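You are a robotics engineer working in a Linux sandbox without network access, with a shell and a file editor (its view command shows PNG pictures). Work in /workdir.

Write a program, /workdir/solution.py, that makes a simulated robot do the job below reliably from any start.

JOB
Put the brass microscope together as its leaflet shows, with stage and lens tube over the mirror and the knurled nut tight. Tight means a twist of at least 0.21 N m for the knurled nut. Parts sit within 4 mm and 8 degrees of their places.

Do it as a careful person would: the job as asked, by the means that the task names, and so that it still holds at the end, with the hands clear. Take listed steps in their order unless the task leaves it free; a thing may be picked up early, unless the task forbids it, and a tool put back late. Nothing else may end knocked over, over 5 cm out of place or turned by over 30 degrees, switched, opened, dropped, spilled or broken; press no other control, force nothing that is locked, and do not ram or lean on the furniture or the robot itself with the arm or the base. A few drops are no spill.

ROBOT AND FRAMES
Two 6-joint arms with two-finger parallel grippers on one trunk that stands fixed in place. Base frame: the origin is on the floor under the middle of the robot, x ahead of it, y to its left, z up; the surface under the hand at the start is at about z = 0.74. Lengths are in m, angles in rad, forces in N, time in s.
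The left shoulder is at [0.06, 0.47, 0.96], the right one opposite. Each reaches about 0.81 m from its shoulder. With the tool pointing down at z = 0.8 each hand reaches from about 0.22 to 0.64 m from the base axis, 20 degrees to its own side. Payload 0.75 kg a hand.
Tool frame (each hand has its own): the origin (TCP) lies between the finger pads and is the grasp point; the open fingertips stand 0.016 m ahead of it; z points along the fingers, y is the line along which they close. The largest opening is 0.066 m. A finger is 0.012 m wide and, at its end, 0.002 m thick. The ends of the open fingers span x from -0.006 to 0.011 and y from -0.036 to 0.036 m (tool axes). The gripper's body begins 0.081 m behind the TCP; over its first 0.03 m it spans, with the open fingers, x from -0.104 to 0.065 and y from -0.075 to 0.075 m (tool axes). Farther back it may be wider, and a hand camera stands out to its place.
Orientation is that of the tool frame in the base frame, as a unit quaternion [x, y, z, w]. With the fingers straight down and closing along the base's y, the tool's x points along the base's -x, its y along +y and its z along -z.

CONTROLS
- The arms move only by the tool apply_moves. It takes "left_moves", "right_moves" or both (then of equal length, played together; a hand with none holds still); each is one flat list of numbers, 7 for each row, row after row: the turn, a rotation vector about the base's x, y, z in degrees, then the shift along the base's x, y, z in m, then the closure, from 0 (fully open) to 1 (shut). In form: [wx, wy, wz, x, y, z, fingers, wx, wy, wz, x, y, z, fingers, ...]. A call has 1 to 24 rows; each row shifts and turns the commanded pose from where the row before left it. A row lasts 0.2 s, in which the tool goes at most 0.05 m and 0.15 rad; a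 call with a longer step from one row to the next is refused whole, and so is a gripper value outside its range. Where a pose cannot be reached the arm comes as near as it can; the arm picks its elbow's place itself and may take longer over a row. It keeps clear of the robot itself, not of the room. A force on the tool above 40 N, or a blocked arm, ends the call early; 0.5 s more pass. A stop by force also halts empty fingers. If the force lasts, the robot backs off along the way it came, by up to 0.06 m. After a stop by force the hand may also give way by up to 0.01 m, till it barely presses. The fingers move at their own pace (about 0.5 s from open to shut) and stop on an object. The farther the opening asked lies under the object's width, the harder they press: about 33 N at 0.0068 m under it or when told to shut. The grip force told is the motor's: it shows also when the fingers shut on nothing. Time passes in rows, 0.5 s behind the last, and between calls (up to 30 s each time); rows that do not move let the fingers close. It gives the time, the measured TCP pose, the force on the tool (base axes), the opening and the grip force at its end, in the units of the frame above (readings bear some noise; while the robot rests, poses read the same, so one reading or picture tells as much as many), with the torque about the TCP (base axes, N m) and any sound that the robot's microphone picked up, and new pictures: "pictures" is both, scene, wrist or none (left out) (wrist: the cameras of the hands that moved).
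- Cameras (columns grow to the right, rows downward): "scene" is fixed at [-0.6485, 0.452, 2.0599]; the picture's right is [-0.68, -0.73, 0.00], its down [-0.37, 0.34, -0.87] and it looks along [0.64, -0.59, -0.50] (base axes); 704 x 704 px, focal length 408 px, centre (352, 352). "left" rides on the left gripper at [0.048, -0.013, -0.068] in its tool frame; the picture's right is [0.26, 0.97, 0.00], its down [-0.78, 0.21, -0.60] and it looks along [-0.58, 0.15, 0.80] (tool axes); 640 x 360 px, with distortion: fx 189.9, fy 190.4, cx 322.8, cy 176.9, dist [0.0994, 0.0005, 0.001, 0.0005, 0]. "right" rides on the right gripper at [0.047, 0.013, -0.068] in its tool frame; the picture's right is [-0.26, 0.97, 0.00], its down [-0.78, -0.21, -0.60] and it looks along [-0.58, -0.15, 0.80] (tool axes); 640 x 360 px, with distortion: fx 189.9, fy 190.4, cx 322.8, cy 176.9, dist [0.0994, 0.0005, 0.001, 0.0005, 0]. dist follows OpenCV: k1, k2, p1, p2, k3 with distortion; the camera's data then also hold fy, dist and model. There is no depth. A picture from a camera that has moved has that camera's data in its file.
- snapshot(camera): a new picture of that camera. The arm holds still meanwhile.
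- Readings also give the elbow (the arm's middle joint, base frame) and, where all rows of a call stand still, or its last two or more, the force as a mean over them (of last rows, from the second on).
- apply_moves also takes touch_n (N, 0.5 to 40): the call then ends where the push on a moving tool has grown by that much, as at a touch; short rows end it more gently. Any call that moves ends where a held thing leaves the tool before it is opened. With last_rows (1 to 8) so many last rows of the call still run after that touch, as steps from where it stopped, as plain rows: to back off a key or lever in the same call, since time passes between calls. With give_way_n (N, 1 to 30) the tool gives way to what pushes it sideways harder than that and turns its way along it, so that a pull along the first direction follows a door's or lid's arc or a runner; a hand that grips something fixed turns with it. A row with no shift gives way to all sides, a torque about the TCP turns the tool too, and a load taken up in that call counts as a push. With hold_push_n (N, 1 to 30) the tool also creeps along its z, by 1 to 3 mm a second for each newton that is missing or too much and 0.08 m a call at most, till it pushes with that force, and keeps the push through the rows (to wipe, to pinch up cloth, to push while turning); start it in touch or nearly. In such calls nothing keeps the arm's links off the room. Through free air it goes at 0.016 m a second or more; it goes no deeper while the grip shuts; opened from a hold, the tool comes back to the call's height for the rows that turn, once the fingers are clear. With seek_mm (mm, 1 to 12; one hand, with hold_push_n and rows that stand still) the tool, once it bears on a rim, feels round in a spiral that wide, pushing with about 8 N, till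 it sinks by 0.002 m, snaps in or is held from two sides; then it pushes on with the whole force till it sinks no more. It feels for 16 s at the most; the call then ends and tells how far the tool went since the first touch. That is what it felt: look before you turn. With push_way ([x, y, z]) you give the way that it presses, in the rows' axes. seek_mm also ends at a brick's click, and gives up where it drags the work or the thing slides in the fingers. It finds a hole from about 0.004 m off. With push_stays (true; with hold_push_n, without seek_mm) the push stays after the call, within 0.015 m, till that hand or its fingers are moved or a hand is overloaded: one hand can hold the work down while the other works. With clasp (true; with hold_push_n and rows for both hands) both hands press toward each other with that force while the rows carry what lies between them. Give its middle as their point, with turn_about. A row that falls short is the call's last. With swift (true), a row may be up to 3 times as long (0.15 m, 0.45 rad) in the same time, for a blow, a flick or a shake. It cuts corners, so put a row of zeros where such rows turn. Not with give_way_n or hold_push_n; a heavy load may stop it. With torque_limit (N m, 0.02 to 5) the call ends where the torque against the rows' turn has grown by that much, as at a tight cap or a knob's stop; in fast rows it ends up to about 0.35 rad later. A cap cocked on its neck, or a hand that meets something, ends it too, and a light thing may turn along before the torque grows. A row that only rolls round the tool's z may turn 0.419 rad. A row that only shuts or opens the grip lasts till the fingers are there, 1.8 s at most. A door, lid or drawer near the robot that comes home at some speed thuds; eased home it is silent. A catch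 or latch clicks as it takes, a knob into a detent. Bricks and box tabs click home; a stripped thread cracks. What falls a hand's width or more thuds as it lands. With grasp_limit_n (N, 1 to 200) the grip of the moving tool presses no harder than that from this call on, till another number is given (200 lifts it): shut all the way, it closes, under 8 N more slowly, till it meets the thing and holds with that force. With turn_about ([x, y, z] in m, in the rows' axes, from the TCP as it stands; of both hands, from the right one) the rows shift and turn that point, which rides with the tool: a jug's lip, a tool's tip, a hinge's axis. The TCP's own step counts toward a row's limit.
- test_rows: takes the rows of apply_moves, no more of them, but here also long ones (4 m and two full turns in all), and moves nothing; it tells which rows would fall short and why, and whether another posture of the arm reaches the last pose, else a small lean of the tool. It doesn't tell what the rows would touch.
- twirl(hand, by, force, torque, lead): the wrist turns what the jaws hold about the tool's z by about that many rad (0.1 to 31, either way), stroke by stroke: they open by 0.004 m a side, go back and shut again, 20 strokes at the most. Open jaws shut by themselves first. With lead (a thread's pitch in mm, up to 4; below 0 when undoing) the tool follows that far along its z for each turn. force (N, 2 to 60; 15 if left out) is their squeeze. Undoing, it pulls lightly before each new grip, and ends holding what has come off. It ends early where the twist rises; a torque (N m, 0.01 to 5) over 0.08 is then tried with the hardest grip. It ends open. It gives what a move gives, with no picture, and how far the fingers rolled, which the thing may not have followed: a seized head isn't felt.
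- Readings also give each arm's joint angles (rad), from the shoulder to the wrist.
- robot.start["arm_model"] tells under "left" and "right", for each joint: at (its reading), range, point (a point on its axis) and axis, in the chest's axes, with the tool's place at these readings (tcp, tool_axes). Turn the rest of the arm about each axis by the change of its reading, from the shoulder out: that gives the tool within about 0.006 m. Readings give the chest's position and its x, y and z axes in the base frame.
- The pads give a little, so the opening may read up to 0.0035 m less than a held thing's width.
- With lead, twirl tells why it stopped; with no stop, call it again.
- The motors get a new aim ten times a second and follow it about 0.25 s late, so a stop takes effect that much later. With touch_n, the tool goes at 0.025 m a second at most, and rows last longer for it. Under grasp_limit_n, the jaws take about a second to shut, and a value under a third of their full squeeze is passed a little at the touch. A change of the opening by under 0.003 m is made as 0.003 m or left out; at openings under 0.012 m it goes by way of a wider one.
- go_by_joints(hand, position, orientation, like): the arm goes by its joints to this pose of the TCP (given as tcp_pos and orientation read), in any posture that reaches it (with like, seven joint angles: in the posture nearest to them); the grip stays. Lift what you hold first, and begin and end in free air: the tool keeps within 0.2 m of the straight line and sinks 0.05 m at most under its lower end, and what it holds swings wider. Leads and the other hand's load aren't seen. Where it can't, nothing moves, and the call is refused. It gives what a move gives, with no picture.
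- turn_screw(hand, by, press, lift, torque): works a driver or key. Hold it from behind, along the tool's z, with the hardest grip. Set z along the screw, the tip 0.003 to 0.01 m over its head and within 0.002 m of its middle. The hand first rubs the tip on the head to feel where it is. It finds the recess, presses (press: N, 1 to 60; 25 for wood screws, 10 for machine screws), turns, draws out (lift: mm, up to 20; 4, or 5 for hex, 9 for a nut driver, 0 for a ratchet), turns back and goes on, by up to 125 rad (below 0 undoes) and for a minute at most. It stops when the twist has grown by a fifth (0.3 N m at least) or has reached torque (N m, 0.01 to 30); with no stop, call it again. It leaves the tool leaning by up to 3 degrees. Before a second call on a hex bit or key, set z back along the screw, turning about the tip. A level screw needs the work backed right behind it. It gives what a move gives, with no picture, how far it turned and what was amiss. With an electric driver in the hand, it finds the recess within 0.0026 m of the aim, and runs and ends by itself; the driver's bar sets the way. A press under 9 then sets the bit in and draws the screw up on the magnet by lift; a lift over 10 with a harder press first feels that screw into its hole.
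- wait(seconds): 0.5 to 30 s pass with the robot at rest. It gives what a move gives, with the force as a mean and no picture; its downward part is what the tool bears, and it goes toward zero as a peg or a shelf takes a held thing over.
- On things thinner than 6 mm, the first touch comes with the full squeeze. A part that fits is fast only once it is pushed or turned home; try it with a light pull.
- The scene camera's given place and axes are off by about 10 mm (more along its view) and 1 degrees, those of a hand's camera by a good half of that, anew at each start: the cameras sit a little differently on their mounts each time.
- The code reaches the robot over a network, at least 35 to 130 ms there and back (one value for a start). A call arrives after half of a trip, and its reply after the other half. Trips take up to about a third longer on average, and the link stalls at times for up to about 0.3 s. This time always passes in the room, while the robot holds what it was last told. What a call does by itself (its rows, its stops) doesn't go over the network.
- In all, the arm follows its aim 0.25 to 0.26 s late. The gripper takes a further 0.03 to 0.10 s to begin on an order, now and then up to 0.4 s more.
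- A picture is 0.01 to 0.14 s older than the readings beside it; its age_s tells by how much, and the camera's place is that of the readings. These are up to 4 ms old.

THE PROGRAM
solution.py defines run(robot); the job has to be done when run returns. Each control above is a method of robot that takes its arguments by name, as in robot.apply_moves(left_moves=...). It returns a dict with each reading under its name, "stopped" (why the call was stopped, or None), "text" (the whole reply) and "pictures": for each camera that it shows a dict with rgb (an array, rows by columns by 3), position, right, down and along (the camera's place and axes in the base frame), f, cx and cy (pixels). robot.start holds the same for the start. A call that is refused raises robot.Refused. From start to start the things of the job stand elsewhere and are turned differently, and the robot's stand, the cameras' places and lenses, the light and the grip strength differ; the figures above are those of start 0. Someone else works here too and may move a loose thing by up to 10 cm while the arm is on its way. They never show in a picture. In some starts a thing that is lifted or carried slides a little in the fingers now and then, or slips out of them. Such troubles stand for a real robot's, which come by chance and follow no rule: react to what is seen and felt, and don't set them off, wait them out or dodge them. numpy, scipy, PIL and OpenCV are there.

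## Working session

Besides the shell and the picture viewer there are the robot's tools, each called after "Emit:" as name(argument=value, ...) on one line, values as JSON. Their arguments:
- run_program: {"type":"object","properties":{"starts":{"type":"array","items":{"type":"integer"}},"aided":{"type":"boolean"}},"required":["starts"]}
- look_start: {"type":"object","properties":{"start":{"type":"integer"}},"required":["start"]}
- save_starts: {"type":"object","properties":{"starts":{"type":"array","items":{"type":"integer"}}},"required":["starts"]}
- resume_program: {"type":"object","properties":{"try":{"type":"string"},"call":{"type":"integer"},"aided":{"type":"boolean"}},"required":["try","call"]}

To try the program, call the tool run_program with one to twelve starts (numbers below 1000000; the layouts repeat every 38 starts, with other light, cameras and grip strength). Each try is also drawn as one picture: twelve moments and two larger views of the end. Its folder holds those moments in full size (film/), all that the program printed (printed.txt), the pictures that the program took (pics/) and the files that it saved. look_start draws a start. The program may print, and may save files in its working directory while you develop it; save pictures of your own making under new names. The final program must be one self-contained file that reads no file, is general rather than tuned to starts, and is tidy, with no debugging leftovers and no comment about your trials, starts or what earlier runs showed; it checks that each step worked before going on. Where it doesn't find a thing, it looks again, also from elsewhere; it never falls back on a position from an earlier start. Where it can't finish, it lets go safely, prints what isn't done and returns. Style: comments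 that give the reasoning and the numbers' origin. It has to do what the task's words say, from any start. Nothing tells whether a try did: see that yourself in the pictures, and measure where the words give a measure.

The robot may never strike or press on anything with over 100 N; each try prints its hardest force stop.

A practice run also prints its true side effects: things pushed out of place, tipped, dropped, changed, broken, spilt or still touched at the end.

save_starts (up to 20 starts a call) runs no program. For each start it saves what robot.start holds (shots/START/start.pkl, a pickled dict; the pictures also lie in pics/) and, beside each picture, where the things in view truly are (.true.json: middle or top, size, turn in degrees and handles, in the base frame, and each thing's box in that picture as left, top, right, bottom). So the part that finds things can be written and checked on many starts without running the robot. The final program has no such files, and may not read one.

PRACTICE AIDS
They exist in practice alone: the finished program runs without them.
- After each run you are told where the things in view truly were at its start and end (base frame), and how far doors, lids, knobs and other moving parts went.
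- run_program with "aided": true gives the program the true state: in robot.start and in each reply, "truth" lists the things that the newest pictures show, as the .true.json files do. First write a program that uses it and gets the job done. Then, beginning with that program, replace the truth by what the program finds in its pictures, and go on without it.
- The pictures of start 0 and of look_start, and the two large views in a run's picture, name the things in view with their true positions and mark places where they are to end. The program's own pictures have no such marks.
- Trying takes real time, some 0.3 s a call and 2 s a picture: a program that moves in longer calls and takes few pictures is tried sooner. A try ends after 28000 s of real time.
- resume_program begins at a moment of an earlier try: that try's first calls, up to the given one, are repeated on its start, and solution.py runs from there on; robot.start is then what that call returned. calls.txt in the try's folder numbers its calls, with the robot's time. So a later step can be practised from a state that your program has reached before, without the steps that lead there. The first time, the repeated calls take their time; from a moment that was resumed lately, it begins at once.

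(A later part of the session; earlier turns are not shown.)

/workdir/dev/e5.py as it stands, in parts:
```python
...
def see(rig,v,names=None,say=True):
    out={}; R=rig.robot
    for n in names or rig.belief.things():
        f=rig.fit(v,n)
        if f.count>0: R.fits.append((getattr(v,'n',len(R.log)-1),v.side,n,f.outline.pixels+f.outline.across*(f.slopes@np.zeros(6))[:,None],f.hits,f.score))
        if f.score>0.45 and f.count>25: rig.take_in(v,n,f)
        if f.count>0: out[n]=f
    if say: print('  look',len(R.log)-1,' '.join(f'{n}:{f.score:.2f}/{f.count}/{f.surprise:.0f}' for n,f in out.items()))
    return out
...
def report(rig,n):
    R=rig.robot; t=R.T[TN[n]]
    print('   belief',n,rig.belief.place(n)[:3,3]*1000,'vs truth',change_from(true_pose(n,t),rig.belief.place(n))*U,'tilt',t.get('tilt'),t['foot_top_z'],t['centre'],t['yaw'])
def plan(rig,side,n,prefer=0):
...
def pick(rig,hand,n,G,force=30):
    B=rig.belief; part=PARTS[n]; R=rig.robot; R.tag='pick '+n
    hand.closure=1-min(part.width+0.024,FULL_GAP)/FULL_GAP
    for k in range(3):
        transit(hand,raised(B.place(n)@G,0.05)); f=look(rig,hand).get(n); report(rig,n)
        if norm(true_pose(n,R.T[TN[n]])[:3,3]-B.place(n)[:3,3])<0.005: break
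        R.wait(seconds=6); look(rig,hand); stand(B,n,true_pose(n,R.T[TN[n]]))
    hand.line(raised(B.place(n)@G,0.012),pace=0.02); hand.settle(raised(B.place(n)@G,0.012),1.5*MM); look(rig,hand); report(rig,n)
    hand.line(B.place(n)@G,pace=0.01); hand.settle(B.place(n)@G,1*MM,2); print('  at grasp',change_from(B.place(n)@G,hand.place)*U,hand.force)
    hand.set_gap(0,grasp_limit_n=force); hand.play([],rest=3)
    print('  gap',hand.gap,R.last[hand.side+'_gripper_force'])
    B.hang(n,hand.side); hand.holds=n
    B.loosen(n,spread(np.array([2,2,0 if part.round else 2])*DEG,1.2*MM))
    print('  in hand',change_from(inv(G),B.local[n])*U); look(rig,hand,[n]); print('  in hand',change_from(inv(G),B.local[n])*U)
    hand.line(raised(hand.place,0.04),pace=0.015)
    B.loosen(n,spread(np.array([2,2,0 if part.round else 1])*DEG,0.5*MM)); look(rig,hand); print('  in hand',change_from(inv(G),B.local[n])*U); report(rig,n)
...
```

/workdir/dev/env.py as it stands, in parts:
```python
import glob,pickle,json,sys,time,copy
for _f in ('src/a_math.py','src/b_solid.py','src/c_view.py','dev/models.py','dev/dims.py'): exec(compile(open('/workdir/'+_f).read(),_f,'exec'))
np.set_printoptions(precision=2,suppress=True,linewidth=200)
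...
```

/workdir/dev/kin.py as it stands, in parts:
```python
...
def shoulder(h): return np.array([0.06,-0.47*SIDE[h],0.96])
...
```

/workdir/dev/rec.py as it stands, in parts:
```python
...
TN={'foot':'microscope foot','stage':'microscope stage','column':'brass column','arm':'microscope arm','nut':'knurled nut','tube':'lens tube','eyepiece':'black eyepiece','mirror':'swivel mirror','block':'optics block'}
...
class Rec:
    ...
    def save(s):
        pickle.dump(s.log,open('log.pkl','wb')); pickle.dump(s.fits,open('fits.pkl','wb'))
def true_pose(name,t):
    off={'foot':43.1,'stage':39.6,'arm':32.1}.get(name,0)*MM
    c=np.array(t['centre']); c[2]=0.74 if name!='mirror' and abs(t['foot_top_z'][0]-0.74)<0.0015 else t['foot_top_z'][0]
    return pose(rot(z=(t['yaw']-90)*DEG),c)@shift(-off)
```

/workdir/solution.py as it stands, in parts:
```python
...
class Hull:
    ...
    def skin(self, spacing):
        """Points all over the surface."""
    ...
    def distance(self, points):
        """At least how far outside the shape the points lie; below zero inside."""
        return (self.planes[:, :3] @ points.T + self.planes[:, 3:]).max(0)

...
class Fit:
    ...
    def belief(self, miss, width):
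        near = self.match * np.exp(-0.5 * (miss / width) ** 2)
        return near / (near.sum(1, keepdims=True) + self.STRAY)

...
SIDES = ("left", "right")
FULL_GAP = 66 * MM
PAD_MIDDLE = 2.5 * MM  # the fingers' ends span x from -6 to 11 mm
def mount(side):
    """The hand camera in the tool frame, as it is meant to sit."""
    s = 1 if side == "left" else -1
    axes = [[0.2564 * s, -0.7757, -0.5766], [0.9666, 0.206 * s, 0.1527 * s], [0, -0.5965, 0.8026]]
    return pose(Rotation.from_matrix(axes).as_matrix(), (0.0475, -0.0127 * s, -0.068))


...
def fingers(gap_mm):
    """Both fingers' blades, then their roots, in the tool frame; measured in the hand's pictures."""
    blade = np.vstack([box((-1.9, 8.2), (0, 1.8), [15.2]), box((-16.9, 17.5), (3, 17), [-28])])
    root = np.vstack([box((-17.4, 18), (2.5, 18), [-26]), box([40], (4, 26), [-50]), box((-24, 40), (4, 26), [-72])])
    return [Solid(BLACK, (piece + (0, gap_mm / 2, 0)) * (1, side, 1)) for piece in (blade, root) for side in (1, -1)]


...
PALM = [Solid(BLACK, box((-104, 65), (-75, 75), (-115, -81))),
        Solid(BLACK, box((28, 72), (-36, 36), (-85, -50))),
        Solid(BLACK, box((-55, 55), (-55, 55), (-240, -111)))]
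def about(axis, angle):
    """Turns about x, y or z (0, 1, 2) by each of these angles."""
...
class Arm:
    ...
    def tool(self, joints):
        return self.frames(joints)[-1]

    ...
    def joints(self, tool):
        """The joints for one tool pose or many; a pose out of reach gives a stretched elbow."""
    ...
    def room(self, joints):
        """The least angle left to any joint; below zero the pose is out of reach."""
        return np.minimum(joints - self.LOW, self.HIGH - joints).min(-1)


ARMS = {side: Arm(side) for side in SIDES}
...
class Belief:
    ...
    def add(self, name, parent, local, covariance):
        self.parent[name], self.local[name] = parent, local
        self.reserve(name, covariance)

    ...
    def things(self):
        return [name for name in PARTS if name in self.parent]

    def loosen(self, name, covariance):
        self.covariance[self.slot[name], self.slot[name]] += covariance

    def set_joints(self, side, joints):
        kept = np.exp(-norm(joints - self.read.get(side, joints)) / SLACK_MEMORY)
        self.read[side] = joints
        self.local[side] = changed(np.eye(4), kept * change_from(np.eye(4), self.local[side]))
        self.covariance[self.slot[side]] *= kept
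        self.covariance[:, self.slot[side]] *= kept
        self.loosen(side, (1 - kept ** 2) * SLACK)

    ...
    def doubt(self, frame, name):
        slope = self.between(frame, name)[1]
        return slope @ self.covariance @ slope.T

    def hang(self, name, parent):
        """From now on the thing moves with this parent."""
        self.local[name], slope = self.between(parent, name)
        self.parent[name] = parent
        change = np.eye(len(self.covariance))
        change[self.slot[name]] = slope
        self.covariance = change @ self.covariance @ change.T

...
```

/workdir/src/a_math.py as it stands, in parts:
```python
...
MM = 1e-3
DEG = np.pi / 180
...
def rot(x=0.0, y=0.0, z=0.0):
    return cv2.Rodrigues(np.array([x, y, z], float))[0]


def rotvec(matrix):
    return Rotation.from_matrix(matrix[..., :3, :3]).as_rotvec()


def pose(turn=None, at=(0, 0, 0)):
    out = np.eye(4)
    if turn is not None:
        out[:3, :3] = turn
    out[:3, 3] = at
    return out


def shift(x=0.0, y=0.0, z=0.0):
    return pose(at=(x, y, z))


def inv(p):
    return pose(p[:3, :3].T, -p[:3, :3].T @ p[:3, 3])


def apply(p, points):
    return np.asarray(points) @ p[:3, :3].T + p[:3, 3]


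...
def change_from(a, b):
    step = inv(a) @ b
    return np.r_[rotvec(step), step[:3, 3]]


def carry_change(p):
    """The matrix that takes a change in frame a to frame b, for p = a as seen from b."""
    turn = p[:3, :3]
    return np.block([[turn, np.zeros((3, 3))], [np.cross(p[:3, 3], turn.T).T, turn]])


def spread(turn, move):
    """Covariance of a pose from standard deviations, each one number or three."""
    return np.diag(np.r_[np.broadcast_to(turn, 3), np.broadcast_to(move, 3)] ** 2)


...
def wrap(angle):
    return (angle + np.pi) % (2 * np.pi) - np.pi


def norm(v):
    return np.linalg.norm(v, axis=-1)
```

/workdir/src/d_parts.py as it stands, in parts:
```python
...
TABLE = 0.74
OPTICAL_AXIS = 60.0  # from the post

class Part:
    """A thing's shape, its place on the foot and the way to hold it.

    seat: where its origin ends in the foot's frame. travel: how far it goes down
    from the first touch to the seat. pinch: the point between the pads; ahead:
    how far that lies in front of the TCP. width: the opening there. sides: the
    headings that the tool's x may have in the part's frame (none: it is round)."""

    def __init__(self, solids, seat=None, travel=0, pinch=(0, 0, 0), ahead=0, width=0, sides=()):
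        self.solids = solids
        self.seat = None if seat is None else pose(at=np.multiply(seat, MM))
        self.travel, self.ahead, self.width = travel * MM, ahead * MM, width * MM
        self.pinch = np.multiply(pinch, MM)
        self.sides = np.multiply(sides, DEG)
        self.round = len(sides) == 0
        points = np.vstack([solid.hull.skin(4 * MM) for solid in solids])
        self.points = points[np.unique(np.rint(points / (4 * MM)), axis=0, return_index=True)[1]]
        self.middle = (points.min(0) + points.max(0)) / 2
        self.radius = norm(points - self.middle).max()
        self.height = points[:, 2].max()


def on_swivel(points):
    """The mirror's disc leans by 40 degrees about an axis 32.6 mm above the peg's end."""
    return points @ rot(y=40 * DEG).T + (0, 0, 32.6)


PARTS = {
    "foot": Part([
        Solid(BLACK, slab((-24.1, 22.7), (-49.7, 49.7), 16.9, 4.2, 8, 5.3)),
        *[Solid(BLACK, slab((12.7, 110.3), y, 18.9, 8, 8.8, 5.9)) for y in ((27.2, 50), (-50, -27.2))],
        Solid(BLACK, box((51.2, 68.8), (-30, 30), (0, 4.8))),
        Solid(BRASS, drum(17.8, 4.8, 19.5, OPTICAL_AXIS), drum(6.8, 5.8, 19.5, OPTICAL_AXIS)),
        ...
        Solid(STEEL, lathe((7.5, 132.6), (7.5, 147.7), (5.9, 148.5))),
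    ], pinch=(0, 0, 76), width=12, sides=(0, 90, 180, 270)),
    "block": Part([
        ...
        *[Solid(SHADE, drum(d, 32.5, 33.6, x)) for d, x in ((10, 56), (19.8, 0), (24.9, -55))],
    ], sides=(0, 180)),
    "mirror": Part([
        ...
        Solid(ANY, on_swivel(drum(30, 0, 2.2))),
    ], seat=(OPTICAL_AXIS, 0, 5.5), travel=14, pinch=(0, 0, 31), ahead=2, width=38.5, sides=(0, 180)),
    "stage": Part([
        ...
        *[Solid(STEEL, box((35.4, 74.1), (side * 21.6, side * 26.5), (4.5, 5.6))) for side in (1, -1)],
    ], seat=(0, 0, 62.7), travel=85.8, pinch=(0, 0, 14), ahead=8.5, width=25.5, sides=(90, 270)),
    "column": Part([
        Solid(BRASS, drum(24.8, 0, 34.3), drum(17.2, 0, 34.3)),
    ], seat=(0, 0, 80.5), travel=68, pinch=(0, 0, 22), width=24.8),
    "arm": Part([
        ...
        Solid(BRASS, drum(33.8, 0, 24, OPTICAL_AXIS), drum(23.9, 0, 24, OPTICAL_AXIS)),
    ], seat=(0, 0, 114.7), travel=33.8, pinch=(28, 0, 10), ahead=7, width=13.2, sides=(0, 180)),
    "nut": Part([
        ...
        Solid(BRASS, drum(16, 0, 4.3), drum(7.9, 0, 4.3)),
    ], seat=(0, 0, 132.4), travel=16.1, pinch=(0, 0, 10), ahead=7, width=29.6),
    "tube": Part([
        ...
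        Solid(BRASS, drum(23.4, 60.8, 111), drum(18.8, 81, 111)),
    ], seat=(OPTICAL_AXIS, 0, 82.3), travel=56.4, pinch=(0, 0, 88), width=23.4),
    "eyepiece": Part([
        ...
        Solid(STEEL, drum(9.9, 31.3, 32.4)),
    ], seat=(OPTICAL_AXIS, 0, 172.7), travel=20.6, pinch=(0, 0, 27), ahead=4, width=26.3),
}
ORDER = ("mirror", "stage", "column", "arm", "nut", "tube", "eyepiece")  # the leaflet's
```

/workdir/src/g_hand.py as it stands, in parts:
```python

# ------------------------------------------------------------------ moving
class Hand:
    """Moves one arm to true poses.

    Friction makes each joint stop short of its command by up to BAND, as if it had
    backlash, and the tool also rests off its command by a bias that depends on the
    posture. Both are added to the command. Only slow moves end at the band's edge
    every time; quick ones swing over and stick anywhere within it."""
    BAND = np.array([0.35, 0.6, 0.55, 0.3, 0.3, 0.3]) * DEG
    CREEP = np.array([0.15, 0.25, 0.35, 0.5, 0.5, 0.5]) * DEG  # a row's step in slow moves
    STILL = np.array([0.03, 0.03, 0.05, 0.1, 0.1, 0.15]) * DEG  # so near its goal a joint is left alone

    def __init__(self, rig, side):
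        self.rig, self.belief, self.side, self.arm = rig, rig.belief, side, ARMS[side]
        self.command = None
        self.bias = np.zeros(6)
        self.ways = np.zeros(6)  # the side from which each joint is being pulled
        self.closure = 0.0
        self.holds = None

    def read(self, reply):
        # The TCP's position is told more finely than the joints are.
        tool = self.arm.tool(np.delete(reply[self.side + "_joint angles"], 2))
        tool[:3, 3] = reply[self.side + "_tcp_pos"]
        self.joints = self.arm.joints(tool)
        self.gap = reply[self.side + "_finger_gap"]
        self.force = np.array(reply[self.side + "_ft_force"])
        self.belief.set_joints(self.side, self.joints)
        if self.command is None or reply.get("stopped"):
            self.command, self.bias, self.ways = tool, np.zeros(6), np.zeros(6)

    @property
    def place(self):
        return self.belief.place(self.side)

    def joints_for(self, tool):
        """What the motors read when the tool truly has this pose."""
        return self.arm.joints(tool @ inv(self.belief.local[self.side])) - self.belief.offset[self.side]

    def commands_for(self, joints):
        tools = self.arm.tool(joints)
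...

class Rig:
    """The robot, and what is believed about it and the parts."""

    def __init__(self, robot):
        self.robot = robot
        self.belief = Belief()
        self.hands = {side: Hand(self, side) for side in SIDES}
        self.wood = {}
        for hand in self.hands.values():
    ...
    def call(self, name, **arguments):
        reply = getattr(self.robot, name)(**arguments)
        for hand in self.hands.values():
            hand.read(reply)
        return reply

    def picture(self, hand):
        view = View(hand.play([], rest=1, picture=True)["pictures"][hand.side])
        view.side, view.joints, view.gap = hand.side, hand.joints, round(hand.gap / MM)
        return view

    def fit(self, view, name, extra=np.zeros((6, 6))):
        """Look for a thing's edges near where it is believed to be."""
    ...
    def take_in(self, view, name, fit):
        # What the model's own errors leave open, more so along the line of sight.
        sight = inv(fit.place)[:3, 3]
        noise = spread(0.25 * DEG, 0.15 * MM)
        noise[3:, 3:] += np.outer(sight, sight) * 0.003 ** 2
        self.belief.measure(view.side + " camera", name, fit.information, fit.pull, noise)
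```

```bash
cd /workdir; cp -r src dev/src_v1; python3 - <<'E'
s=open('src/g_hand.py').read()
rig=s[s.index('class Rig:'):]
new='''

# ------------------------------------------------------------------ moving
class Hand:
    """Moves one arm to true poses.

    The soft joints leave the tool up to a centimetre off its command. Quick moves
    accept that; near things, each short step also takes out most of the error that
    the last one left, which holds the tool to about a millimetre."""
    GAIN = 0.7
    MOST_LEAD = 16 * MM  # of the command over the tool: this bounds the force on whatever is in the way

    def __init__(self, rig, side):
        self.rig, self.belief, self.side, self.arm = rig, rig.belief, side, ARMS[side]
        self.command = None
        self.closure = 0.0
        self.holds = None

    def read(self, reply):
        # The TCP's position is told more finely than the joints are.
        self.reading = self.arm.tool(np.delete(reply[self.side + "_joint angles"], 2))
        self.reading[:3, 3] = reply[self.side + "_tcp_pos"]
        self.joints = self.arm.joints(self.reading)
        self.gap = reply[self.side + "_finger_gap"]
        self.force = np.array(reply[self.side + "_ft_force"])
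        self.belief.set_joints(self.side, self.joints)
        if self.command is None or reply.get("stopped"):
            self.command = self.reading

    @property
    def place(self):
        return self.belief.place(self.side)

    def joints_for(self, tool):
        """What the motors read when the tool truly has this pose."""
        return self.arm.joints(tool @ inv(self.belief.local[self.side])) - self.belief.offset[self.side]

    def play(self, commands, rest=0, picture=False, **options):
        """Send commanded poses as rows, then `rest` rows that stand still."""
        commands = [*commands, *[commands[-1] if len(commands) else self.command] * rest]
        for first in range(0, len(commands), 24):
            tools = np.array([self.command, *commands[first:first + 24]])
            rows = difference(tools[:-1], tools[1:]) / np.repeat([DEG, 1], 3)
            rows = np.c_[rows, np.full(len(rows), self.closure)]
            self.command = tools[-1]
            shows = "wrist" if picture and first + 24 >= len(commands) else "none"
            reply = self.rig.call("apply_moves", **{self.side + "_moves": rows.ravel().tolist()}, pictures=shows, **options)
            if reply["stopped"]:
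                break
        return reply

    def follow(self, corners, pace=0.035, rest=2, **options):
        """Go quickly through these joint positions, `pace` metres a row."""
        corners = np.vstack([self.joints, corners])
        aims = np.vstack([np.linspace(a, b, 2 + int(np.abs(b - a).max() / 0.02)) for a, b in zip(corners, corners[1:])])
        steps = difference(self.arm.tool(aims[:-1]), self.arm.tool(aims[1:]))
        # A row may turn by 0.15 rad; the move starts and ends gently.
        rows = np.r_[0, np.cumsum(np.maximum(norm(steps[:, 3:]) / pace, norm(steps[:, :3]) / min(0.125, 4 * pace)))]
        speed = np.r_[0.25, 0.6, np.ones(int(rows[-1])), 0.6, 0.25]
        parts = np.cumsum(speed) / speed.sum()
        tools = self.arm.tool(np.array([np.interp(parts * rows[-1], rows, aim) for aim in aims.T]).T)
        # The command's present lead fades on the way.
        lead = difference(self.reading, self.command)
        fading = 1 - np.minimum(np.arange(1, len(tools) + 1) / 8, 1)
        return self.play([moved(tool, lead * part) for tool, part in zip(tools, fading)], rest, **options)

    def step(self, aim, onward, gain=GAIN, **options):
        """Move the command on from one true pose to the next, and towards `aim` by a part of the error there."""
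        aim, onward = self.arm.tool(self.joints_for(np.array([aim, onward])))
        lead = difference(aim, self.command) + gain * difference(self.reading, aim)
        lead[:3] *= min(1, 5 * DEG / norm(lead[:3] + 1e-9))
        lead[3:] *= min(1, self.MOST_LEAD / norm(lead[3:] + 1e-9))
        return self.play(straight(self.command, moved(onward, lead), 4 * MM, 1.5 * DEG)[1:], **options)

    def steer(self, goal, tolerance=1.2 * MM, point=(0, 0, 0), stride=10 * MM, tries=8, **options):
        """Straight to a true pose nearby, till `point` of the tool's frame is within `tolerance` sideways."""
        way = straight(self.place, goal, stride, 20 * DEG)
        for aim, onward in zip(way, way[1:]):
            if self.step(aim, onward, **options)["stopped"]:
                return False
        for _ in range(tries):
            off = apply(goal, point) - apply(self.place, point)
            turn = norm(difference(self.place, goal)[:3])
            # Friction in the shoulder makes the height the least exact.
            if max(norm(off[:2]), abs(off[2]) / 1.5, turn / 12) < tolerance:
                return True
            if self.step(goal, goal, **options)["stopped"]:
                break
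        return False

    def set_gap(self, gap, **options):
        self.closure = float(np.clip(1 - gap / FULL_GAP, 0, 1))
        return self.play([], rest=2, **options)


'''
open('src/g_hand.py','w').write(new+rig)
a=open('src/a_math.py').read()
a=a.replace('''def carry_change(p):''','''def difference(a, b):
    """The turn and the shift that take pose a to pose b, along the room's axes."""
    return np.concatenate([rotvec(b[..., :3, :3] @ a[..., :3, :3].swapaxes(-1, -2)), (b - a)[..., :3, 3]], -1)


def moved(p, by):
    return pose(rot(*by[:3]) @ p[:3, :3], p[:3, 3] + by[3:])


def raised(p, height):
    return shift(z=height) @ p


def straight(start, goal, stride=15 * MM, turn=6 * DEG):
    """Poses on the straight way from one pose to another, both included."""
    whole = difference(start, goal)
    count = 2 + int(max(norm(whole[3:]) / stride, norm(whole[:3]) / turn))
    return np.array([moved(start, whole * part) for part in np.linspace(0, 1, count)])


def carry_change(p):''')
open('src/a_math.py','w').write(a)

d=open('src/d_parts.py').read()
i=d.index('class Part:'); j=d.index('def on_swivel')
d=d[:i]+'''class Hold:
    """A way to hold a part.

    pinch: the point between the pads; ahead: how far that lies in front of the TCP.
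    width: the opening there. sides: the headings that the tool's x may have in the
    part's frame, any by default."""

    def __init__(self, pinch, ahead, width, sides=range(0, 360, 15)):
        self.pinch, self.ahead, self.width = np.multiply(pinch, MM), ahead * MM, width * MM
        self.sides = np.multiply(sides, DEG)


class Part:
    """A thing's shape, its place on the foot and the ways to hold it.

    seat: where its origin ends in the foot's frame. travel: how far it goes down
    from the first touch to the seat."""

    def __init__(self, solids, holds=(), seat=None, travel=0, is_round=False):
        self.solids, self.holds, self.is_round = solids, holds, is_round
        self.seat = None if seat is None else pose(at=np.multiply(seat, MM))
        self.travel = travel * MM
        points = np.vstack([solid.hull.skin(4 * MM) for solid in solids])
        self.points = points[np.unique(np.rint(points / (4 * MM)), axis=0, return_index=True)[1]]
        self.middle = (points.min(0) + points.max(0)) / 2
        self.radius = norm(points - self.middle).max()
        self.height = points[:, 2].max()


'''+d[j:]
d=d.replace("], pinch=(0, 0, 76), width=12, sides=(0, 90, 180, 270)),","], [Hold((0, 0, 76), 5, 11.9, (0, 90, 180, 270))]),")
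d=d.replace("], sides=(0, 180)),","]),")
d=d.replace("], seat=(OPTICAL_AXIS, 0, 5.5), travel=14, pinch=(0, 0, 31), ahead=2, width=38.5, sides=(0, 180)),","], [Hold((0, 0, 31), 2, 38.5, (0, 180))], (OPTICAL_AXIS, 0, 5.5), 14),")
d=d.replace("], seat=(0, 0, 62.7), travel=85.8, pinch=(0, 0, 14), ahead=8.5, width=25.5, sides=(90, 270)),","], [Hold((0, 0, 14), 8.5, 25.5, (90, 270))], (0, 0, 62.7), 85.8),")
d=d.replace("], seat=(0, 0, 80.5), travel=68, pinch=(0, 0, 22), width=24.8),","], [Hold((0, 0, 22), 0, 24.8)], (0, 0, 80.5), 68, is_round=True),")
d=d.replace("], seat=(0, 0, 114.7), travel=33.8, pinch=(28, 0, 10), ahead=7, width=13.2, sides=(0, 180)),","], [Hold((0, 0, 11), 6, 25.5, (0, 180))], (0, 0, 114.7), 33.8),")
d=d.replace("], seat=(0, 0, 132.4), travel=16.1, pinch=(0, 0, 10), ahead=7, width=29.6),","], [Hold((0, 0, 10), 7, 29.6)], (0, 0, 132.4), 16.1, is_round=True),")
d=d.replace("], seat=(OPTICAL_AXIS, 0, 82.3), travel=56.4, pinch=(0, 0, 88), width=23.4),","], [Hold((0, 0, 88), 0, 23.4)], (OPTICAL_AXIS, 0, 82.3), 56.4, is_round=True),")
d=d.replace("], seat=(OPTICAL_AXIS, 0, 172.7), travel=20.6, pinch=(0, 0, 27), ahead=4, width=26.3),","], [Hold((0, 0, 27), 4, 26.3)], (OPTICAL_AXIS, 0, 172.7), 20.6, is_round=True),")
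open('src/d_parts.py','w').write(d)
E
cat > dev/e9.py <<'E'
def aim(lean,az,roll=0): return rot(z=az)@rot(y=lean)@rot(x=np.pi)@rot(z=roll)
def grasp(hold,az,lean): return pose(aim(lean,az),hold.pinch)@shift(-PAD_MIDDLE,0,-hold.ahead)
def extra(r): return {k:v for k,v in r.items() if not k.startswith(('left','right','chest','truth','text','pict'))}
def look(rig,hand,names=None,say=True):
    v=rig.picture(hand); out={}; R=rig.robot
    for n in names or rig.belief.things():
        f=rig.fit(v,n)
        if f.count>0: R.fits.append((len(R.log)-1,v.side,n,f.outline.pixels,f.hits,f.score)); out[n]=f
        if f.score>0.45 and f.count>25: rig.take_in(v,n,f)
    if say: print('  look',len(R.log)-1,' '.join(f'{n}:{f.score:.2f}/{f.count}/{f.surprise:.0f}' for n,f in out.items()))
    return out
def transit(hand,goal,z=0.97):
    up=lambda p:raised(p,max(0,z-p[2,3]))
    a=hand.place; pts=[*hand.joints_for(straight(a,up(a))[1:]),*hand.joints_for(straight(up(goal),goal))]
    return hand.follow(np.array(pts),rest=3)
def survey(rig,F):
    for side,hand in rig.hands.items():
        s=1 if side=='left' else -1
        toward=np.arctan2(*(hand.arm.shoulder-F)[1::-1])
        for lean,az,roll,dist in ((10,0,0,.28),(25,-25,50,.27),(25,25,-50,.27),(15,30,70,.25),(15,-30,-70,.25),(30,0,0,.3)):
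            R=aim(lean*DEG,toward+az*DEG,roll*DEG); look_=R@np.array([-0.3,0.15*s,0.94])
            T=pose(R,F-look_*dist-R@mount(side)[:3,3]); T[2,3]=max(T[2,3],0.95)
            while hand.arm.room(hand.arm.joints(T))<0.02 and norm(T[:2,3]-hand.arm.shoulder[:2])>0.35: T[:2,3]+=0.01*np.array([np.cos(toward),np.sin(toward)])
            hand.follow(hand.joints_for(T),rest=3)
            look(rig,hand,say=False)
        park(hand)
def park(hand):
    transit(hand,pose(aim(0,np.pi),(0.28,0.42 if hand.side=='left' else -0.42,1.02)))
def report(rig,n):
    R=rig.robot; t=R.T[TN[n]]
    print('   belief',n,rig.belief.place(n)[:3,3]*1000,'vs truth',change_from(true_pose(n,t),rig.belief.place(n))*U,'tilt',t.get('tilt'),t['foot_top_z'],t['centre'],t['yaw'])
def hits(B,T,gap,skip):
    pts=np.vstack([apply(inv(T)@B.place(n),PARTS[n].points) for n in B.things() if n!=skip])
    return min([s.hull.distance(pts).min()-0.004 for s in PALM]+[s.hull.distance(pts).min()-0.001 for s in fingers(round(gap/MM))]+[apply(T,s.hull.points)[:,2].min()-TABLE-0.005 for s in PALM])<0
def plan(rig,side,n,seat=None,free=False,maxlean=50):
    part=PARTS[n]; B=rig.belief; hand=rig.hands[side]; arm=ARMS[side]; C=[]
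    here=B.place(n); travel=part.travel if seat is None else 0; seat=B.place('foot')@part.seat if seat is None else seat; hold=part.holds[0]
    yaws=np.arange(24)*15*DEG if part.is_round or free else np.zeros(1)
    for az in hold.sides:
        for lean in np.arange(-maxlean,maxlean+1,5)*DEG:
            G=grasp(hold,az,lean); q=hand.joints_for(np.array([raised(here@G,h) for h in (0,0.06)])); r1=arm.room(q).min()
            if r1<0: continue
            S=seat@about(2,yaws)@G; q2=hand.joints_for(np.array([S,raised(S,travel+0.02)])); r=np.minimum(r1,arm.room(q2).min(0))
            cost=abs(lean)+0.1*abs(q[0,5])+0.1*abs(q2[0,:,5])+3*np.maximum(0,0.3-r)+(0.2 if lean<0 else 0)+(0.5*abs(wrap(yaws)) if free else 0)
            C+=[(c,az,lean,y,rr) for c,y,rr in zip(cost,yaws,r) if rr>0]
    for c,az,lean,y,r in sorted(C)[:3000]:
        G=grasp(hold,az,lean)
        if not hits(B,here@G,hold.width+0.016,n) and not hits(B,seat@about(2,y)@G,hold.width+0.008,n):
            print('plan',n,side,'yaw az lean',np.array([y,az,lean])/DEG,'room',r); return c,G,y
def pick(rig,hand,n,G,force=30,lift=True):
    B=rig.belief; part=PARTS[n]; R=rig.robot; R.tag='pick '+n; hold=part.holds[0]
    hand.closure=1-min(hold.width+0.02,FULL_GAP)/FULL_GAP
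    for k in range(3):
        transit(hand,raised(B.place(n)@G,0.05 if n!='foot' else 0.1)); f=look(rig,hand).get(n); report(rig,n)
        if norm(true_pose(n,R.T[TN[n]])[:3,3]-B.place(n)[:3,3])<0.006: break
        R.wait(seconds=6); look(rig,hand); stand(B,n,true_pose(n,R.T[TN[n]]))
    hand.steer(raised(B.place(n)@G,0.015),2.5*MM); look(rig,hand)
    ok=hand.steer(B.place(n)@G); print('  at grasp',ok,difference(B.place(n)@G,hand.place)*U,hand.force)
    hand.set_gap(0,grasp_limit_n=force); hand.play([],rest=3)
    print('  gap',hand.gap,R.last[hand.side+'_gripper_force'])
    B.hang(n,hand.side); hand.holds=n
    B.loosen(n,spread(np.array([2,2,0 if part.is_round else 2])*DEG,1.2*MM))
    look(rig,hand,[n]); print('  in hand',change_from(inv(G),B.local[n])*U)
    if not lift: return
    hand.steer(raised(hand.place,0.04),tries=0)
    B.loosen(n,spread(np.array([2,2,0 if part.is_round else 1])*DEG,0.5*MM)); look(rig,hand); print('  in hand',change_from(inv(G),B.local[n])*U); report(rig,n)
def insert(rig,hand,n,yaw):
    B=rig.belief; part=PARTS[n]; R=rig.robot; R.tag='insert '+n
    seat=lambda:B.place('foot')@part.seat@pose(rot(z=yaw))
    goal=lambda h:raised(seat(),h)@inv(B.local[n])
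    off=lambda:change_from(seat(),B.place(n))*U
    if transit(hand,goal(part.travel+0.025),z=0.95)['stopped']: raise RuntimeError('stop')
    B.loosen(n,spread(np.array([1,1,0 if part.is_round else .5])*DEG,0.5*MM)); look(rig,hand); print('  off',off())
    hand.steer(goal(part.travel+0.008),2*MM,point=B.local[n][:3,3]); look(rig,hand); print('  off',off(),'sd',np.sqrt(np.diag(B.doubt('foot',n)))*U)
    ok=hand.steer(goal(part.travel+0.004),0.8*MM,point=B.local[n][:3,3],tries=12); print('  settled',ok,len(R.log),off())
    for k in range(4):
        before=difference(hand.reading,hand.command)*U
        r=hand.play([],rest=2,hold_push_n=6,seek_mm=3,push_way=[0,0,-1]); print('  SEEK',len(R.log)-1,extra(r),off(),hand.force,'lead was',before); hand.command=hand.reading
        look(rig,hand); print('  off',off()); report(rig,n); report(rig,'foot')
        if off()[5]<(2 if n!='nut' else 15): break
def release(rig,hand,n):
    B=rig.belief; part=PARTS[n]; R=rig.robot
    hand.set_gap(part.holds[0].width+0.016); B.hang(n,'foot'); hand.holds=None; B.loosen(n,spread(np.array([1,1,0 if part.is_round else 1])*DEG,1*MM))
    hand.steer(raised(hand.place,max(0.05,0.92-hand.place[2,3])),stride=0.02,tries=0); look(rig,hand); print('  rests',change_from(part.seat,B.local[n])*U); report(rig,n); report(rig,'foot')
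def put(rig,hand,n,T):
    B=rig.belief; R=rig.robot; R.tag='put '+n
    transit(hand,raised(T,0.03)@inv(B.local[n]),z=0.93); look(rig,hand); hand.steer(raised(T,-0.002)@inv(B.local[n]),tries=3)
    hand.set_gap(PARTS[n].holds[0].width+0.016); B.hang(n,None); hand.holds=None; B.loosen(n,spread(1*DEG,1.5*MM))
    hand.steer(raised(hand.place,0.06),stride=0.02,tries=0); look(rig,hand); report(rig,n)
def stand(B,n,T):
    B.add(n,None,T,spread(np.array([.1,.1,0 if PARTS[n].is_round else 3])*DEG,np.array([4,4,0.3])*MM) if n!='mirror' else spread(3*DEG,np.array([4,4,2])*MM))
def drag(rig,hand,W):
    B=rig.belief; R=rig.robot; n='foot'; hold=PARTS[n].holds[0]; C=[]
    for az in hold.sides:
        for lean in np.arange(0,46,5)*DEG:
            G=grasp(hold,az,lean); q=hand.joints_for(np.array([B.place(n)@G,raised(B.place(n)@G,0.1),W@G]))
            if hand.arm.room(q).min()>0.1 and not hits(B,B.place(n)@G,0.03,n): C.append((lean+0.1*abs(q[0,5]),az,lean))
    c,az,lean=min(C); G=grasp(hold,az,lean); print('drag',az/DEG,lean/DEG)
    pick(rig,hand,n,G,lift=False); R.tag='drag'
    way=straight(hand.place,W@inv(B.local[n]),0.015,5*DEG)
    for k,(a,b) in enumerate(zip(way,[*way[1:],way[-1]])):
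        hand.step(a,b); print('   ',difference(b,hand.place)*U,difference(hand.reading,hand.command)*U,hand.force,R.last[hand.side+'_ft_torque'])
        if k%3==2: B.loosen(n,spread(2*DEG,1*MM)); look(rig,hand); print('  in hand',change_from(inv(G),B.local[n])*U); report(rig,n)
    hand.command=hand.reading; hand.set_gap(0.034); B.hang(n,None); hand.holds=None; B.loosen(n,spread(2*DEG,2*MM))
    hand.steer(raised(hand.place,0.1),stride=0.02,tries=0); look(rig,hand); report(rig,n); print('  vs goal',difference(W,B.place(n))*U)
def run(robot):
    R=Rec(robot)
    try: work(R)
    finally: R.save()
def work(R):
    rig=Rig(R); B=rig.belief; H=rig.hands
    for h in rig.hands.values(): park(h)
    R.snapshot(camera='scene')
    for h in SIDES: R.snapshot(camera=h)
    for n in PARTS:
        if TN[n] in R.T: stand(B,n,true_pose(n,R.T[TN[n]]))
    R.tag='survey'; survey(rig,apply(B.place('foot'),(0.04,0,0.02)))
    if B.place('foot')[0,3]>0.5: drag(rig,H['left'],pose(rot(z=-145*DEG),(0.455,0.10,TABLE)))
    for n in ORDER:
        ml=0 if n=='nut' else 50
        P=[(p,s) for s in SIDES for p in [plan(rig,s,n,free=n=='mirror',maxlean=ml)] if p]
        if not P:
            for spot in ((0.30,-0.04),(0.27,0.0),(0.33,0.02)):
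                T=pose(B.place(n)[:3,:3],(*spot,TABLE)); p=plan(rig,'right',n,seat=T,free=True)
                if p: break
            else: print('no plan',n); continue
            park(H['left']); pick(rig,H['right'],n,p[1]); put(rig,H['right'],n,T@about(2,p[2]))
            P=[(p,s) for s in SIDES for p in [plan(rig,s,n,maxlean=ml)] if p]
            if not P: print('no plan 2',n); continue
        (c,G,yaw),side=min(P,key=lambda x:x[0][0])
        hand=rig.hands[side]
        for o in rig.hands.values():
            if o is not hand: park(o)
        pick(rig,hand,n,G); insert(rig,hand,n,yaw)
        if n=='nut':
            R.tag='twirl'
            for k in range(4):
                r=rig.call('twirl',hand=side,by=10,force=15,torque=0.3,lead=1.5); print('  TWIRL',len(R.log)-1,extra(r),hand.place[:3,3]*1000); hand.command=hand.reading
                hand.closure=1-hand.gap/FULL_GAP; rig.picture(hand); print('   ',R.T[TN['nut']],R.T[TN['foot']])
        release(rig,hand,n)
    for h in rig.hands.values(): park(h)
E
cat src/[a-g]_*.py dev/rec.py dev/e9.py > solution.py; python3 -c "import solution"
```

```text
(no output)
```

Emit:
run_program(starts=[14,40], aided=true)

```text
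start 14: the program ran to its end; ended at 975 s after 396 calls; force stops 0; side effects: none; picture: runs/013_start14/film.png
truly, at the start (base frame, m): swivel mirror middle [0.423, -0.065, 0.784], turned -78.0 degrees; microscope stage middle [0.471, 0.23, 0.749], turned 166.0 degrees; brass column middle [0.361, 0.256, 0.757], turned -79.0 degrees; microscope arm middle [0.613, 0.305, 0.752], turned -153.0 degrees; lens tube middle [0.578, -0.078, 0.795], turned -69.0 degrees; black eyepiece middle [0.332, -0.157, 0.756], turned 2.0 degrees; knurled nut middle [0.524, -0.206, 0.747], turned -166.0 degrees; microscope foot middle [0.513, 0.085, 0.814], turned -90.0 degrees; optics block middle [0.479, -0.068, 0.757], turned -93.0 degrees; green plug middle [0.319, -0.307, 0.747], turned 0.0 degrees; red plug middle [0.474, -0.297, 0.747], turned 0.0 degrees; yellow plug middle [0.369, -0.352, 0.747], turned 0.0 degrees; blue plug middle [0.424, -0.357, 0.747], turned 0.0 degrees
truly, at the end (base frame, m): swivel mirror middle [0.451, 0.105, 0.758], turned -71.0 degrees; microscope stage middle [0.469, 0.233, 0.749], turned 163.0 degrees; brass column middle [0.481, 0.123, 0.821], turned -89.0 degrees; microscope arm middle [0.454, 0.107, 0.849], turned -59.0 degrees; lens tube middle [0.43, 0.092, 0.86], turned -81.0 degrees; black eyepiece middle [0.427, 0.09, 0.926], turned 69.0 degrees; knurled nut middle [0.482, 0.123, 0.887], turned -93.0 degrees; yellow plug middle [0.369, -0.352, 0.747], turned 0.0 degrees; green plug middle [0.319, -0.307, 0.747], turned 0.0 degrees; blue plug middle [0.424, -0.357, 0.747], turned 0.0 degrees; red plug middle [0.474, -0.297, 0.747], turned 0.0 degrees; telegraph set middle [0.622, -0.565, 0.813],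 turned -90.0 degrees; microscope foot middle [0.445, 0.101, 0.814], turned -59.0 degrees
elief tube [430.27  82.93 808.51] vs truth [ 0.42 -0.59 -1.86  1.    9.01  5.51] tilt 3 [0.803, 0.916] [0.43, 0.092, 0.86] -82.0
   belief foot [480.3  120.33 740.79] vs truth [ 0.16 -0.01  4.39  2.89  1.61  0.79] tilt 0 [0.74, 0.888] [0.445, 0.101, 0.814] -59.0
plan eyepiece left yaw az lean [ 75. 195.  35.] room 0.09318544082568048
plan eyepiece right yaw az lean [120. 255.  40.] room 0.32305278287904193
  look 351 block:0.83/220/8 eyepiece:0.69/168/5
   belief eyepiece [ 334.19 -155.62  740.33] vs truth [ 0.08 -0.03 -0.   -1.31  2.24  0.33] tilt 0 [0.74, 0.773] [0.332, -0.157, 0.756] 2.0
  look 356 block:0.97/84/1 eyepiece:0.83/201/2
  at grasp True [-0.06  0.08  0.03 -0.8  -0.24 -0.67] [-1.2 -3.   2. ]
  gap 0.0255 24.8
  look 363 eyepiece:0.75/189/0
  in hand [ 1.42 -0.53 -0.08  0.48  1.26  0.7 ]
  look 369 block:0.98/90/2 eyepiece:0.73/194/0
  in hand [ 1.64  0.04 -0.02  0.13  1.14  0.8 ]
   belief eyepiece [ 334.13 -155.35  781.35] vs truth [ 1.51 -0.08 -0.56 -1.48  3.21  0.35] tilt 0 [0.781, 0.814] [0.331, -0.157, 0.798] 3.0
  look 371 foot:0.52/77/6 stage:0.62/331/14 arm:0.72/20/4 tube:0.85/192/22 eyepiece:0.45/188/8
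  off [-1.89 -0.23 -0.34  1.2  -7.24 33.33]
  look 374 foot:0.57/96/7 stage:0.57/278/9 column:0.31/15/0 arm:0.75/50/6 tube:0.90/189/10 eyepiece:0.46/196/1
  off [ 0.24 -1.46  0.19  0.47 -1.16 27.23] sd [0.4  0.4  0.21 0.55 0.62 0.55]
  settled False 388 [-0.17 -0.05 -0.09  0.3  -0.18 16.4 ]
  SEEK 388 {'stopped': None, 'time': 959.1, 'the right tool went since the first touch': [-0.0006, -0.0023, -0.0015]} [ 2.93 -0.62 -0.71  1.48  0.88  0.43] [-1.7 -3.4  4.9] lead was [ 2.79 -1.27 -0.01 -0.46  0.84 24.17]
  look 389 foot:0.91/38/4 stage:0.41/285/3 arm:0.63/65/3 tube:0.61/213/12 eyepiece:0.42/179/3
  off [ 2.93 -0.64 -0.52  1.88  0.26  0.52]
   belief eyepiece [433.33  85.87 914.23] vs truth [ 2.8  -0.62  1.73  1.7  -0.4   0.23] tilt 3 [0.914, 0.949] [0.432, 0.087, 0.931] 63.0
   belief foot [480.43 120.65 740.91] vs truth [ 0.1  -0.1   4.25  2.61  1.41  0.91] tilt 0 [0.74, 0.888] [0.445, 0.101, 0.814] -59.0
  look 394 foot:0.89/42/4 stage:0.51/268/7 column:0.57/13/1 arm:0.75/47/1 tube:0.70/104/3 eyepiece:0.13/163/4
  rests [  0.92   1.89 119.17   2.64   1.03  -9.13]
   belief eyepiece [430.07  84.11 904.69] vs truth [ 1.59  0.05 -4.59  4.98 -4.4  -2.31] tilt 12 [0.907, 0.946] [0.427, 0.09, 0.926] 69.0
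   belief foot [480.51 120.67 740.98] vs truth [ 0.1  -0.12  4.24  2.53  1.42  0.98] tilt 0 [0.74, 0.888] [0.445, 0.101, 0.814] -59.0

start 40: the program ran to its end; ended at 1008 s after 495 calls; force stops 0; side effects: none; picture: runs/013_start40/film.png
truly, at the start (base frame, m): swivel mirror middle [0.43, -0.136, 0.784], turned -57.0 degrees; microscope stage middle [0.355, 0.299, 0.749], turned 134.0 degrees; brass column middle [0.398, 0.198, 0.757], turned -122.0 degrees; microscope arm middle [0.476, 0.268, 0.752], turned -146.0 degrees; lens tube middle [0.323, -0.163, 0.795], turned 64.0 degrees; black eyepiece middle [0.498, -0.006, 0.756], turned -50.0 degrees; knurled nut middle [0.26, 0.086, 0.747], turned -38.0 degrees; microscope foot middle [0.413, 0.085, 0.814], turned -90.0 degrees; optics block middle [0.483, -0.119, 0.757], turned -72.0 degrees; green plug middle [0.219, -0.307, 0.747], turned 0.0 degrees; red plug middle [0.374, -0.297, 0.747], turned 0.0 degrees; yellow plug middle [0.269, -0.352, 0.747], turned 0.0 degrees; blue plug middle [0.324, -0.357, 0.747], turned 0.0 degrees; microscope leaflet middle [0.711, 0.052, 0.873], turned -97.0 degrees
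truly, at the end (base frame, m): swivel mirror middle [0.43, -0.136, 0.784], turned -57.0 degrees; microscope stage middle [0.417, 0.087, 0.812], turned -90.0 degrees; brass column middle [0.397, 0.17, 0.752], turned 166.0 degrees; microscope arm middle [0.424, 0.087, 0.834], turned -90.0 degrees; lens tube middle [0.395, 0.087, 0.847], turned 34.0 degrees; black eyepiece middle [0.388, 0.085, 0.914], turned -41.0 degrees; knurled nut middle [0.456, 0.087, 0.888], turned -161.0 degrees; yellow plug middle [0.269, -0.352, 0.747], turned 0.0 degrees; blue plug middle [0.324, -0.357, 0.747], turned 0.0 degrees; green plug middle [0.219, -0.307, 0.747], turned 0.0 degrees; red plug middle [0.374, -0.297, 0.747], turned 0.0 degrees; telegraph set middle [0.522, -0.565, 0.813], turned -90.0 degrees; optics block middle [0.483, -0.119, 0.757], turned -72.0 degrees
805.37] vs truth [ 1.02  0.26 -1.68  5.39 -0.51 15.37] tilt 3 [0.79, 0.904] [0.395, 0.087, 0.847] 32.0
   belief foot [456.94  84.65 740.19] vs truth [-0.12  0.11  0.16  0.16  2.35  0.19] tilt 0 [0.74, 0.888] [0.414, 0.087, 0.814] -90.0
plan eyepiece right yaw az lean [60.  0. 30.] room 0.18673426116384106
  look 452 foot:0.45/232/25 block:0.54/300/15 eyepiece:0.74/184/16
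   belief eyepiece [499.48  -7.5  740.  ] vs truth [ 0.04 -0.07  0.   -0.17  2.1   0.  ] tilt 0 [0.74, 0.773] [0.498, -0.006, 0.756] -50.0
  look 458 foot:0.11/66/1 block:0.86/207/2 eyepiece:0.68/196/7
  at grasp True [ 0.09  0.11 -0.07  0.15 -0.66  0.25] [ 0.3 -0.2  2.4]
  gap 0.0255 33.1
  look 463 eyepiece:0.70/186/2
  in hand [-0.02 -1.56  0.3   1.77 -1.17  0.16]
  look 469 foot:0.42/30/1 block:0.66/311/2 eyepiece:0.69/188/3
  in hand [ 0.88  1.03  0.33  1.   -0.84  0.86]
   belief eyepiece [498.59  -9.52 778.6 ] vs truth [0.87 0.57 0.03 0.53 1.54 0.6 ] tilt 0 [0.778, 0.811] [0.498, -0.008, 0.794] -50.0
  look 471 foot:0.19/113/2 stage:0.06/54/1 column:0.18/32/6 arm:0.24/220/7 nut:0.77/32/1 tube:0.12/186/12 eyepiece:0.60/191/2
  off [ 0.26  0.66 -0.33  0.45  0.33 43.88]
  look 474 foot:0.37/170/9 stage:0.11/78/7 arm:0.26/245/7 nut:0.68/32/0 tube:0.21/188/5 eyepiece:0.47/191/1
  off [-0.07 -0.15  0.25  0.55 -1.9  26.94] sd [0.31 0.33 0.22 0.7  0.65 0.79]
  settled True 487 [-0.05  0.26  0.02 -0.37  0.69 24.73]
  SEEK 487 {'stopped': None, 'time': 992.8, 'the right tool went since the first touch': [-0.0011, -0.0014, -0.0005]} [ 0.41  2.89 -0.45  1.08  0.55 -7.62] [-3.1 -5.4  4.4] lead was [ 0.62 -1.07  0.09  0.09 -4.94 14.98]
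  look 488 foot:0.47/211/5 stage:0.10/136/7 column:0.02/25/0 arm:0.15/342/5 nut:0.64/35/2 tube:0.37/174/4 eyepiece:0.41/149/5
  off [ 0.14  2.79 -0.34  1.94 -0.64 -7.32]
   belief eyepiece [394.51  82.95 905.62] vs truth [ 0.15  2.94 -0.34  3.75  1.6   3.62] tilt 1 [0.902, 0.936] [0.395, 0.087, 0.919] -30.0
   belief foot [456.3   84.66 740.34] vs truth [-0.12  0.09 -0.    0.8   2.34  0.34] tilt 0 [0.74, 0.888] [0.414, 0.087, 0.814] -90.0
  look 493 foot:0.37/164/1 stage:0.12/81/7 arm:0.17/292/5 nut:0.67/34/0 tube:0.33/68/3 eyepiece:0.08/181/8
  rests [ -0.8    1.72  59.56   3.02   2.38 -15.24]
   belief eyepiece [393.03  81.95 897.7 ] vs truth [-0.01  1.97 10.56 -1.    5.8   6.7 ] tilt 26 [0.891, 0.937] [0.388, 0.085, 0.914] -41.0
   belief foot [456.3   84.66 740.34] vs truth [-0.12  0.09 -0.    0.8   2.34  0.34] tilt 0 [0.74, 0.888] [0.414, 0.087, 0.814] -90.0
```

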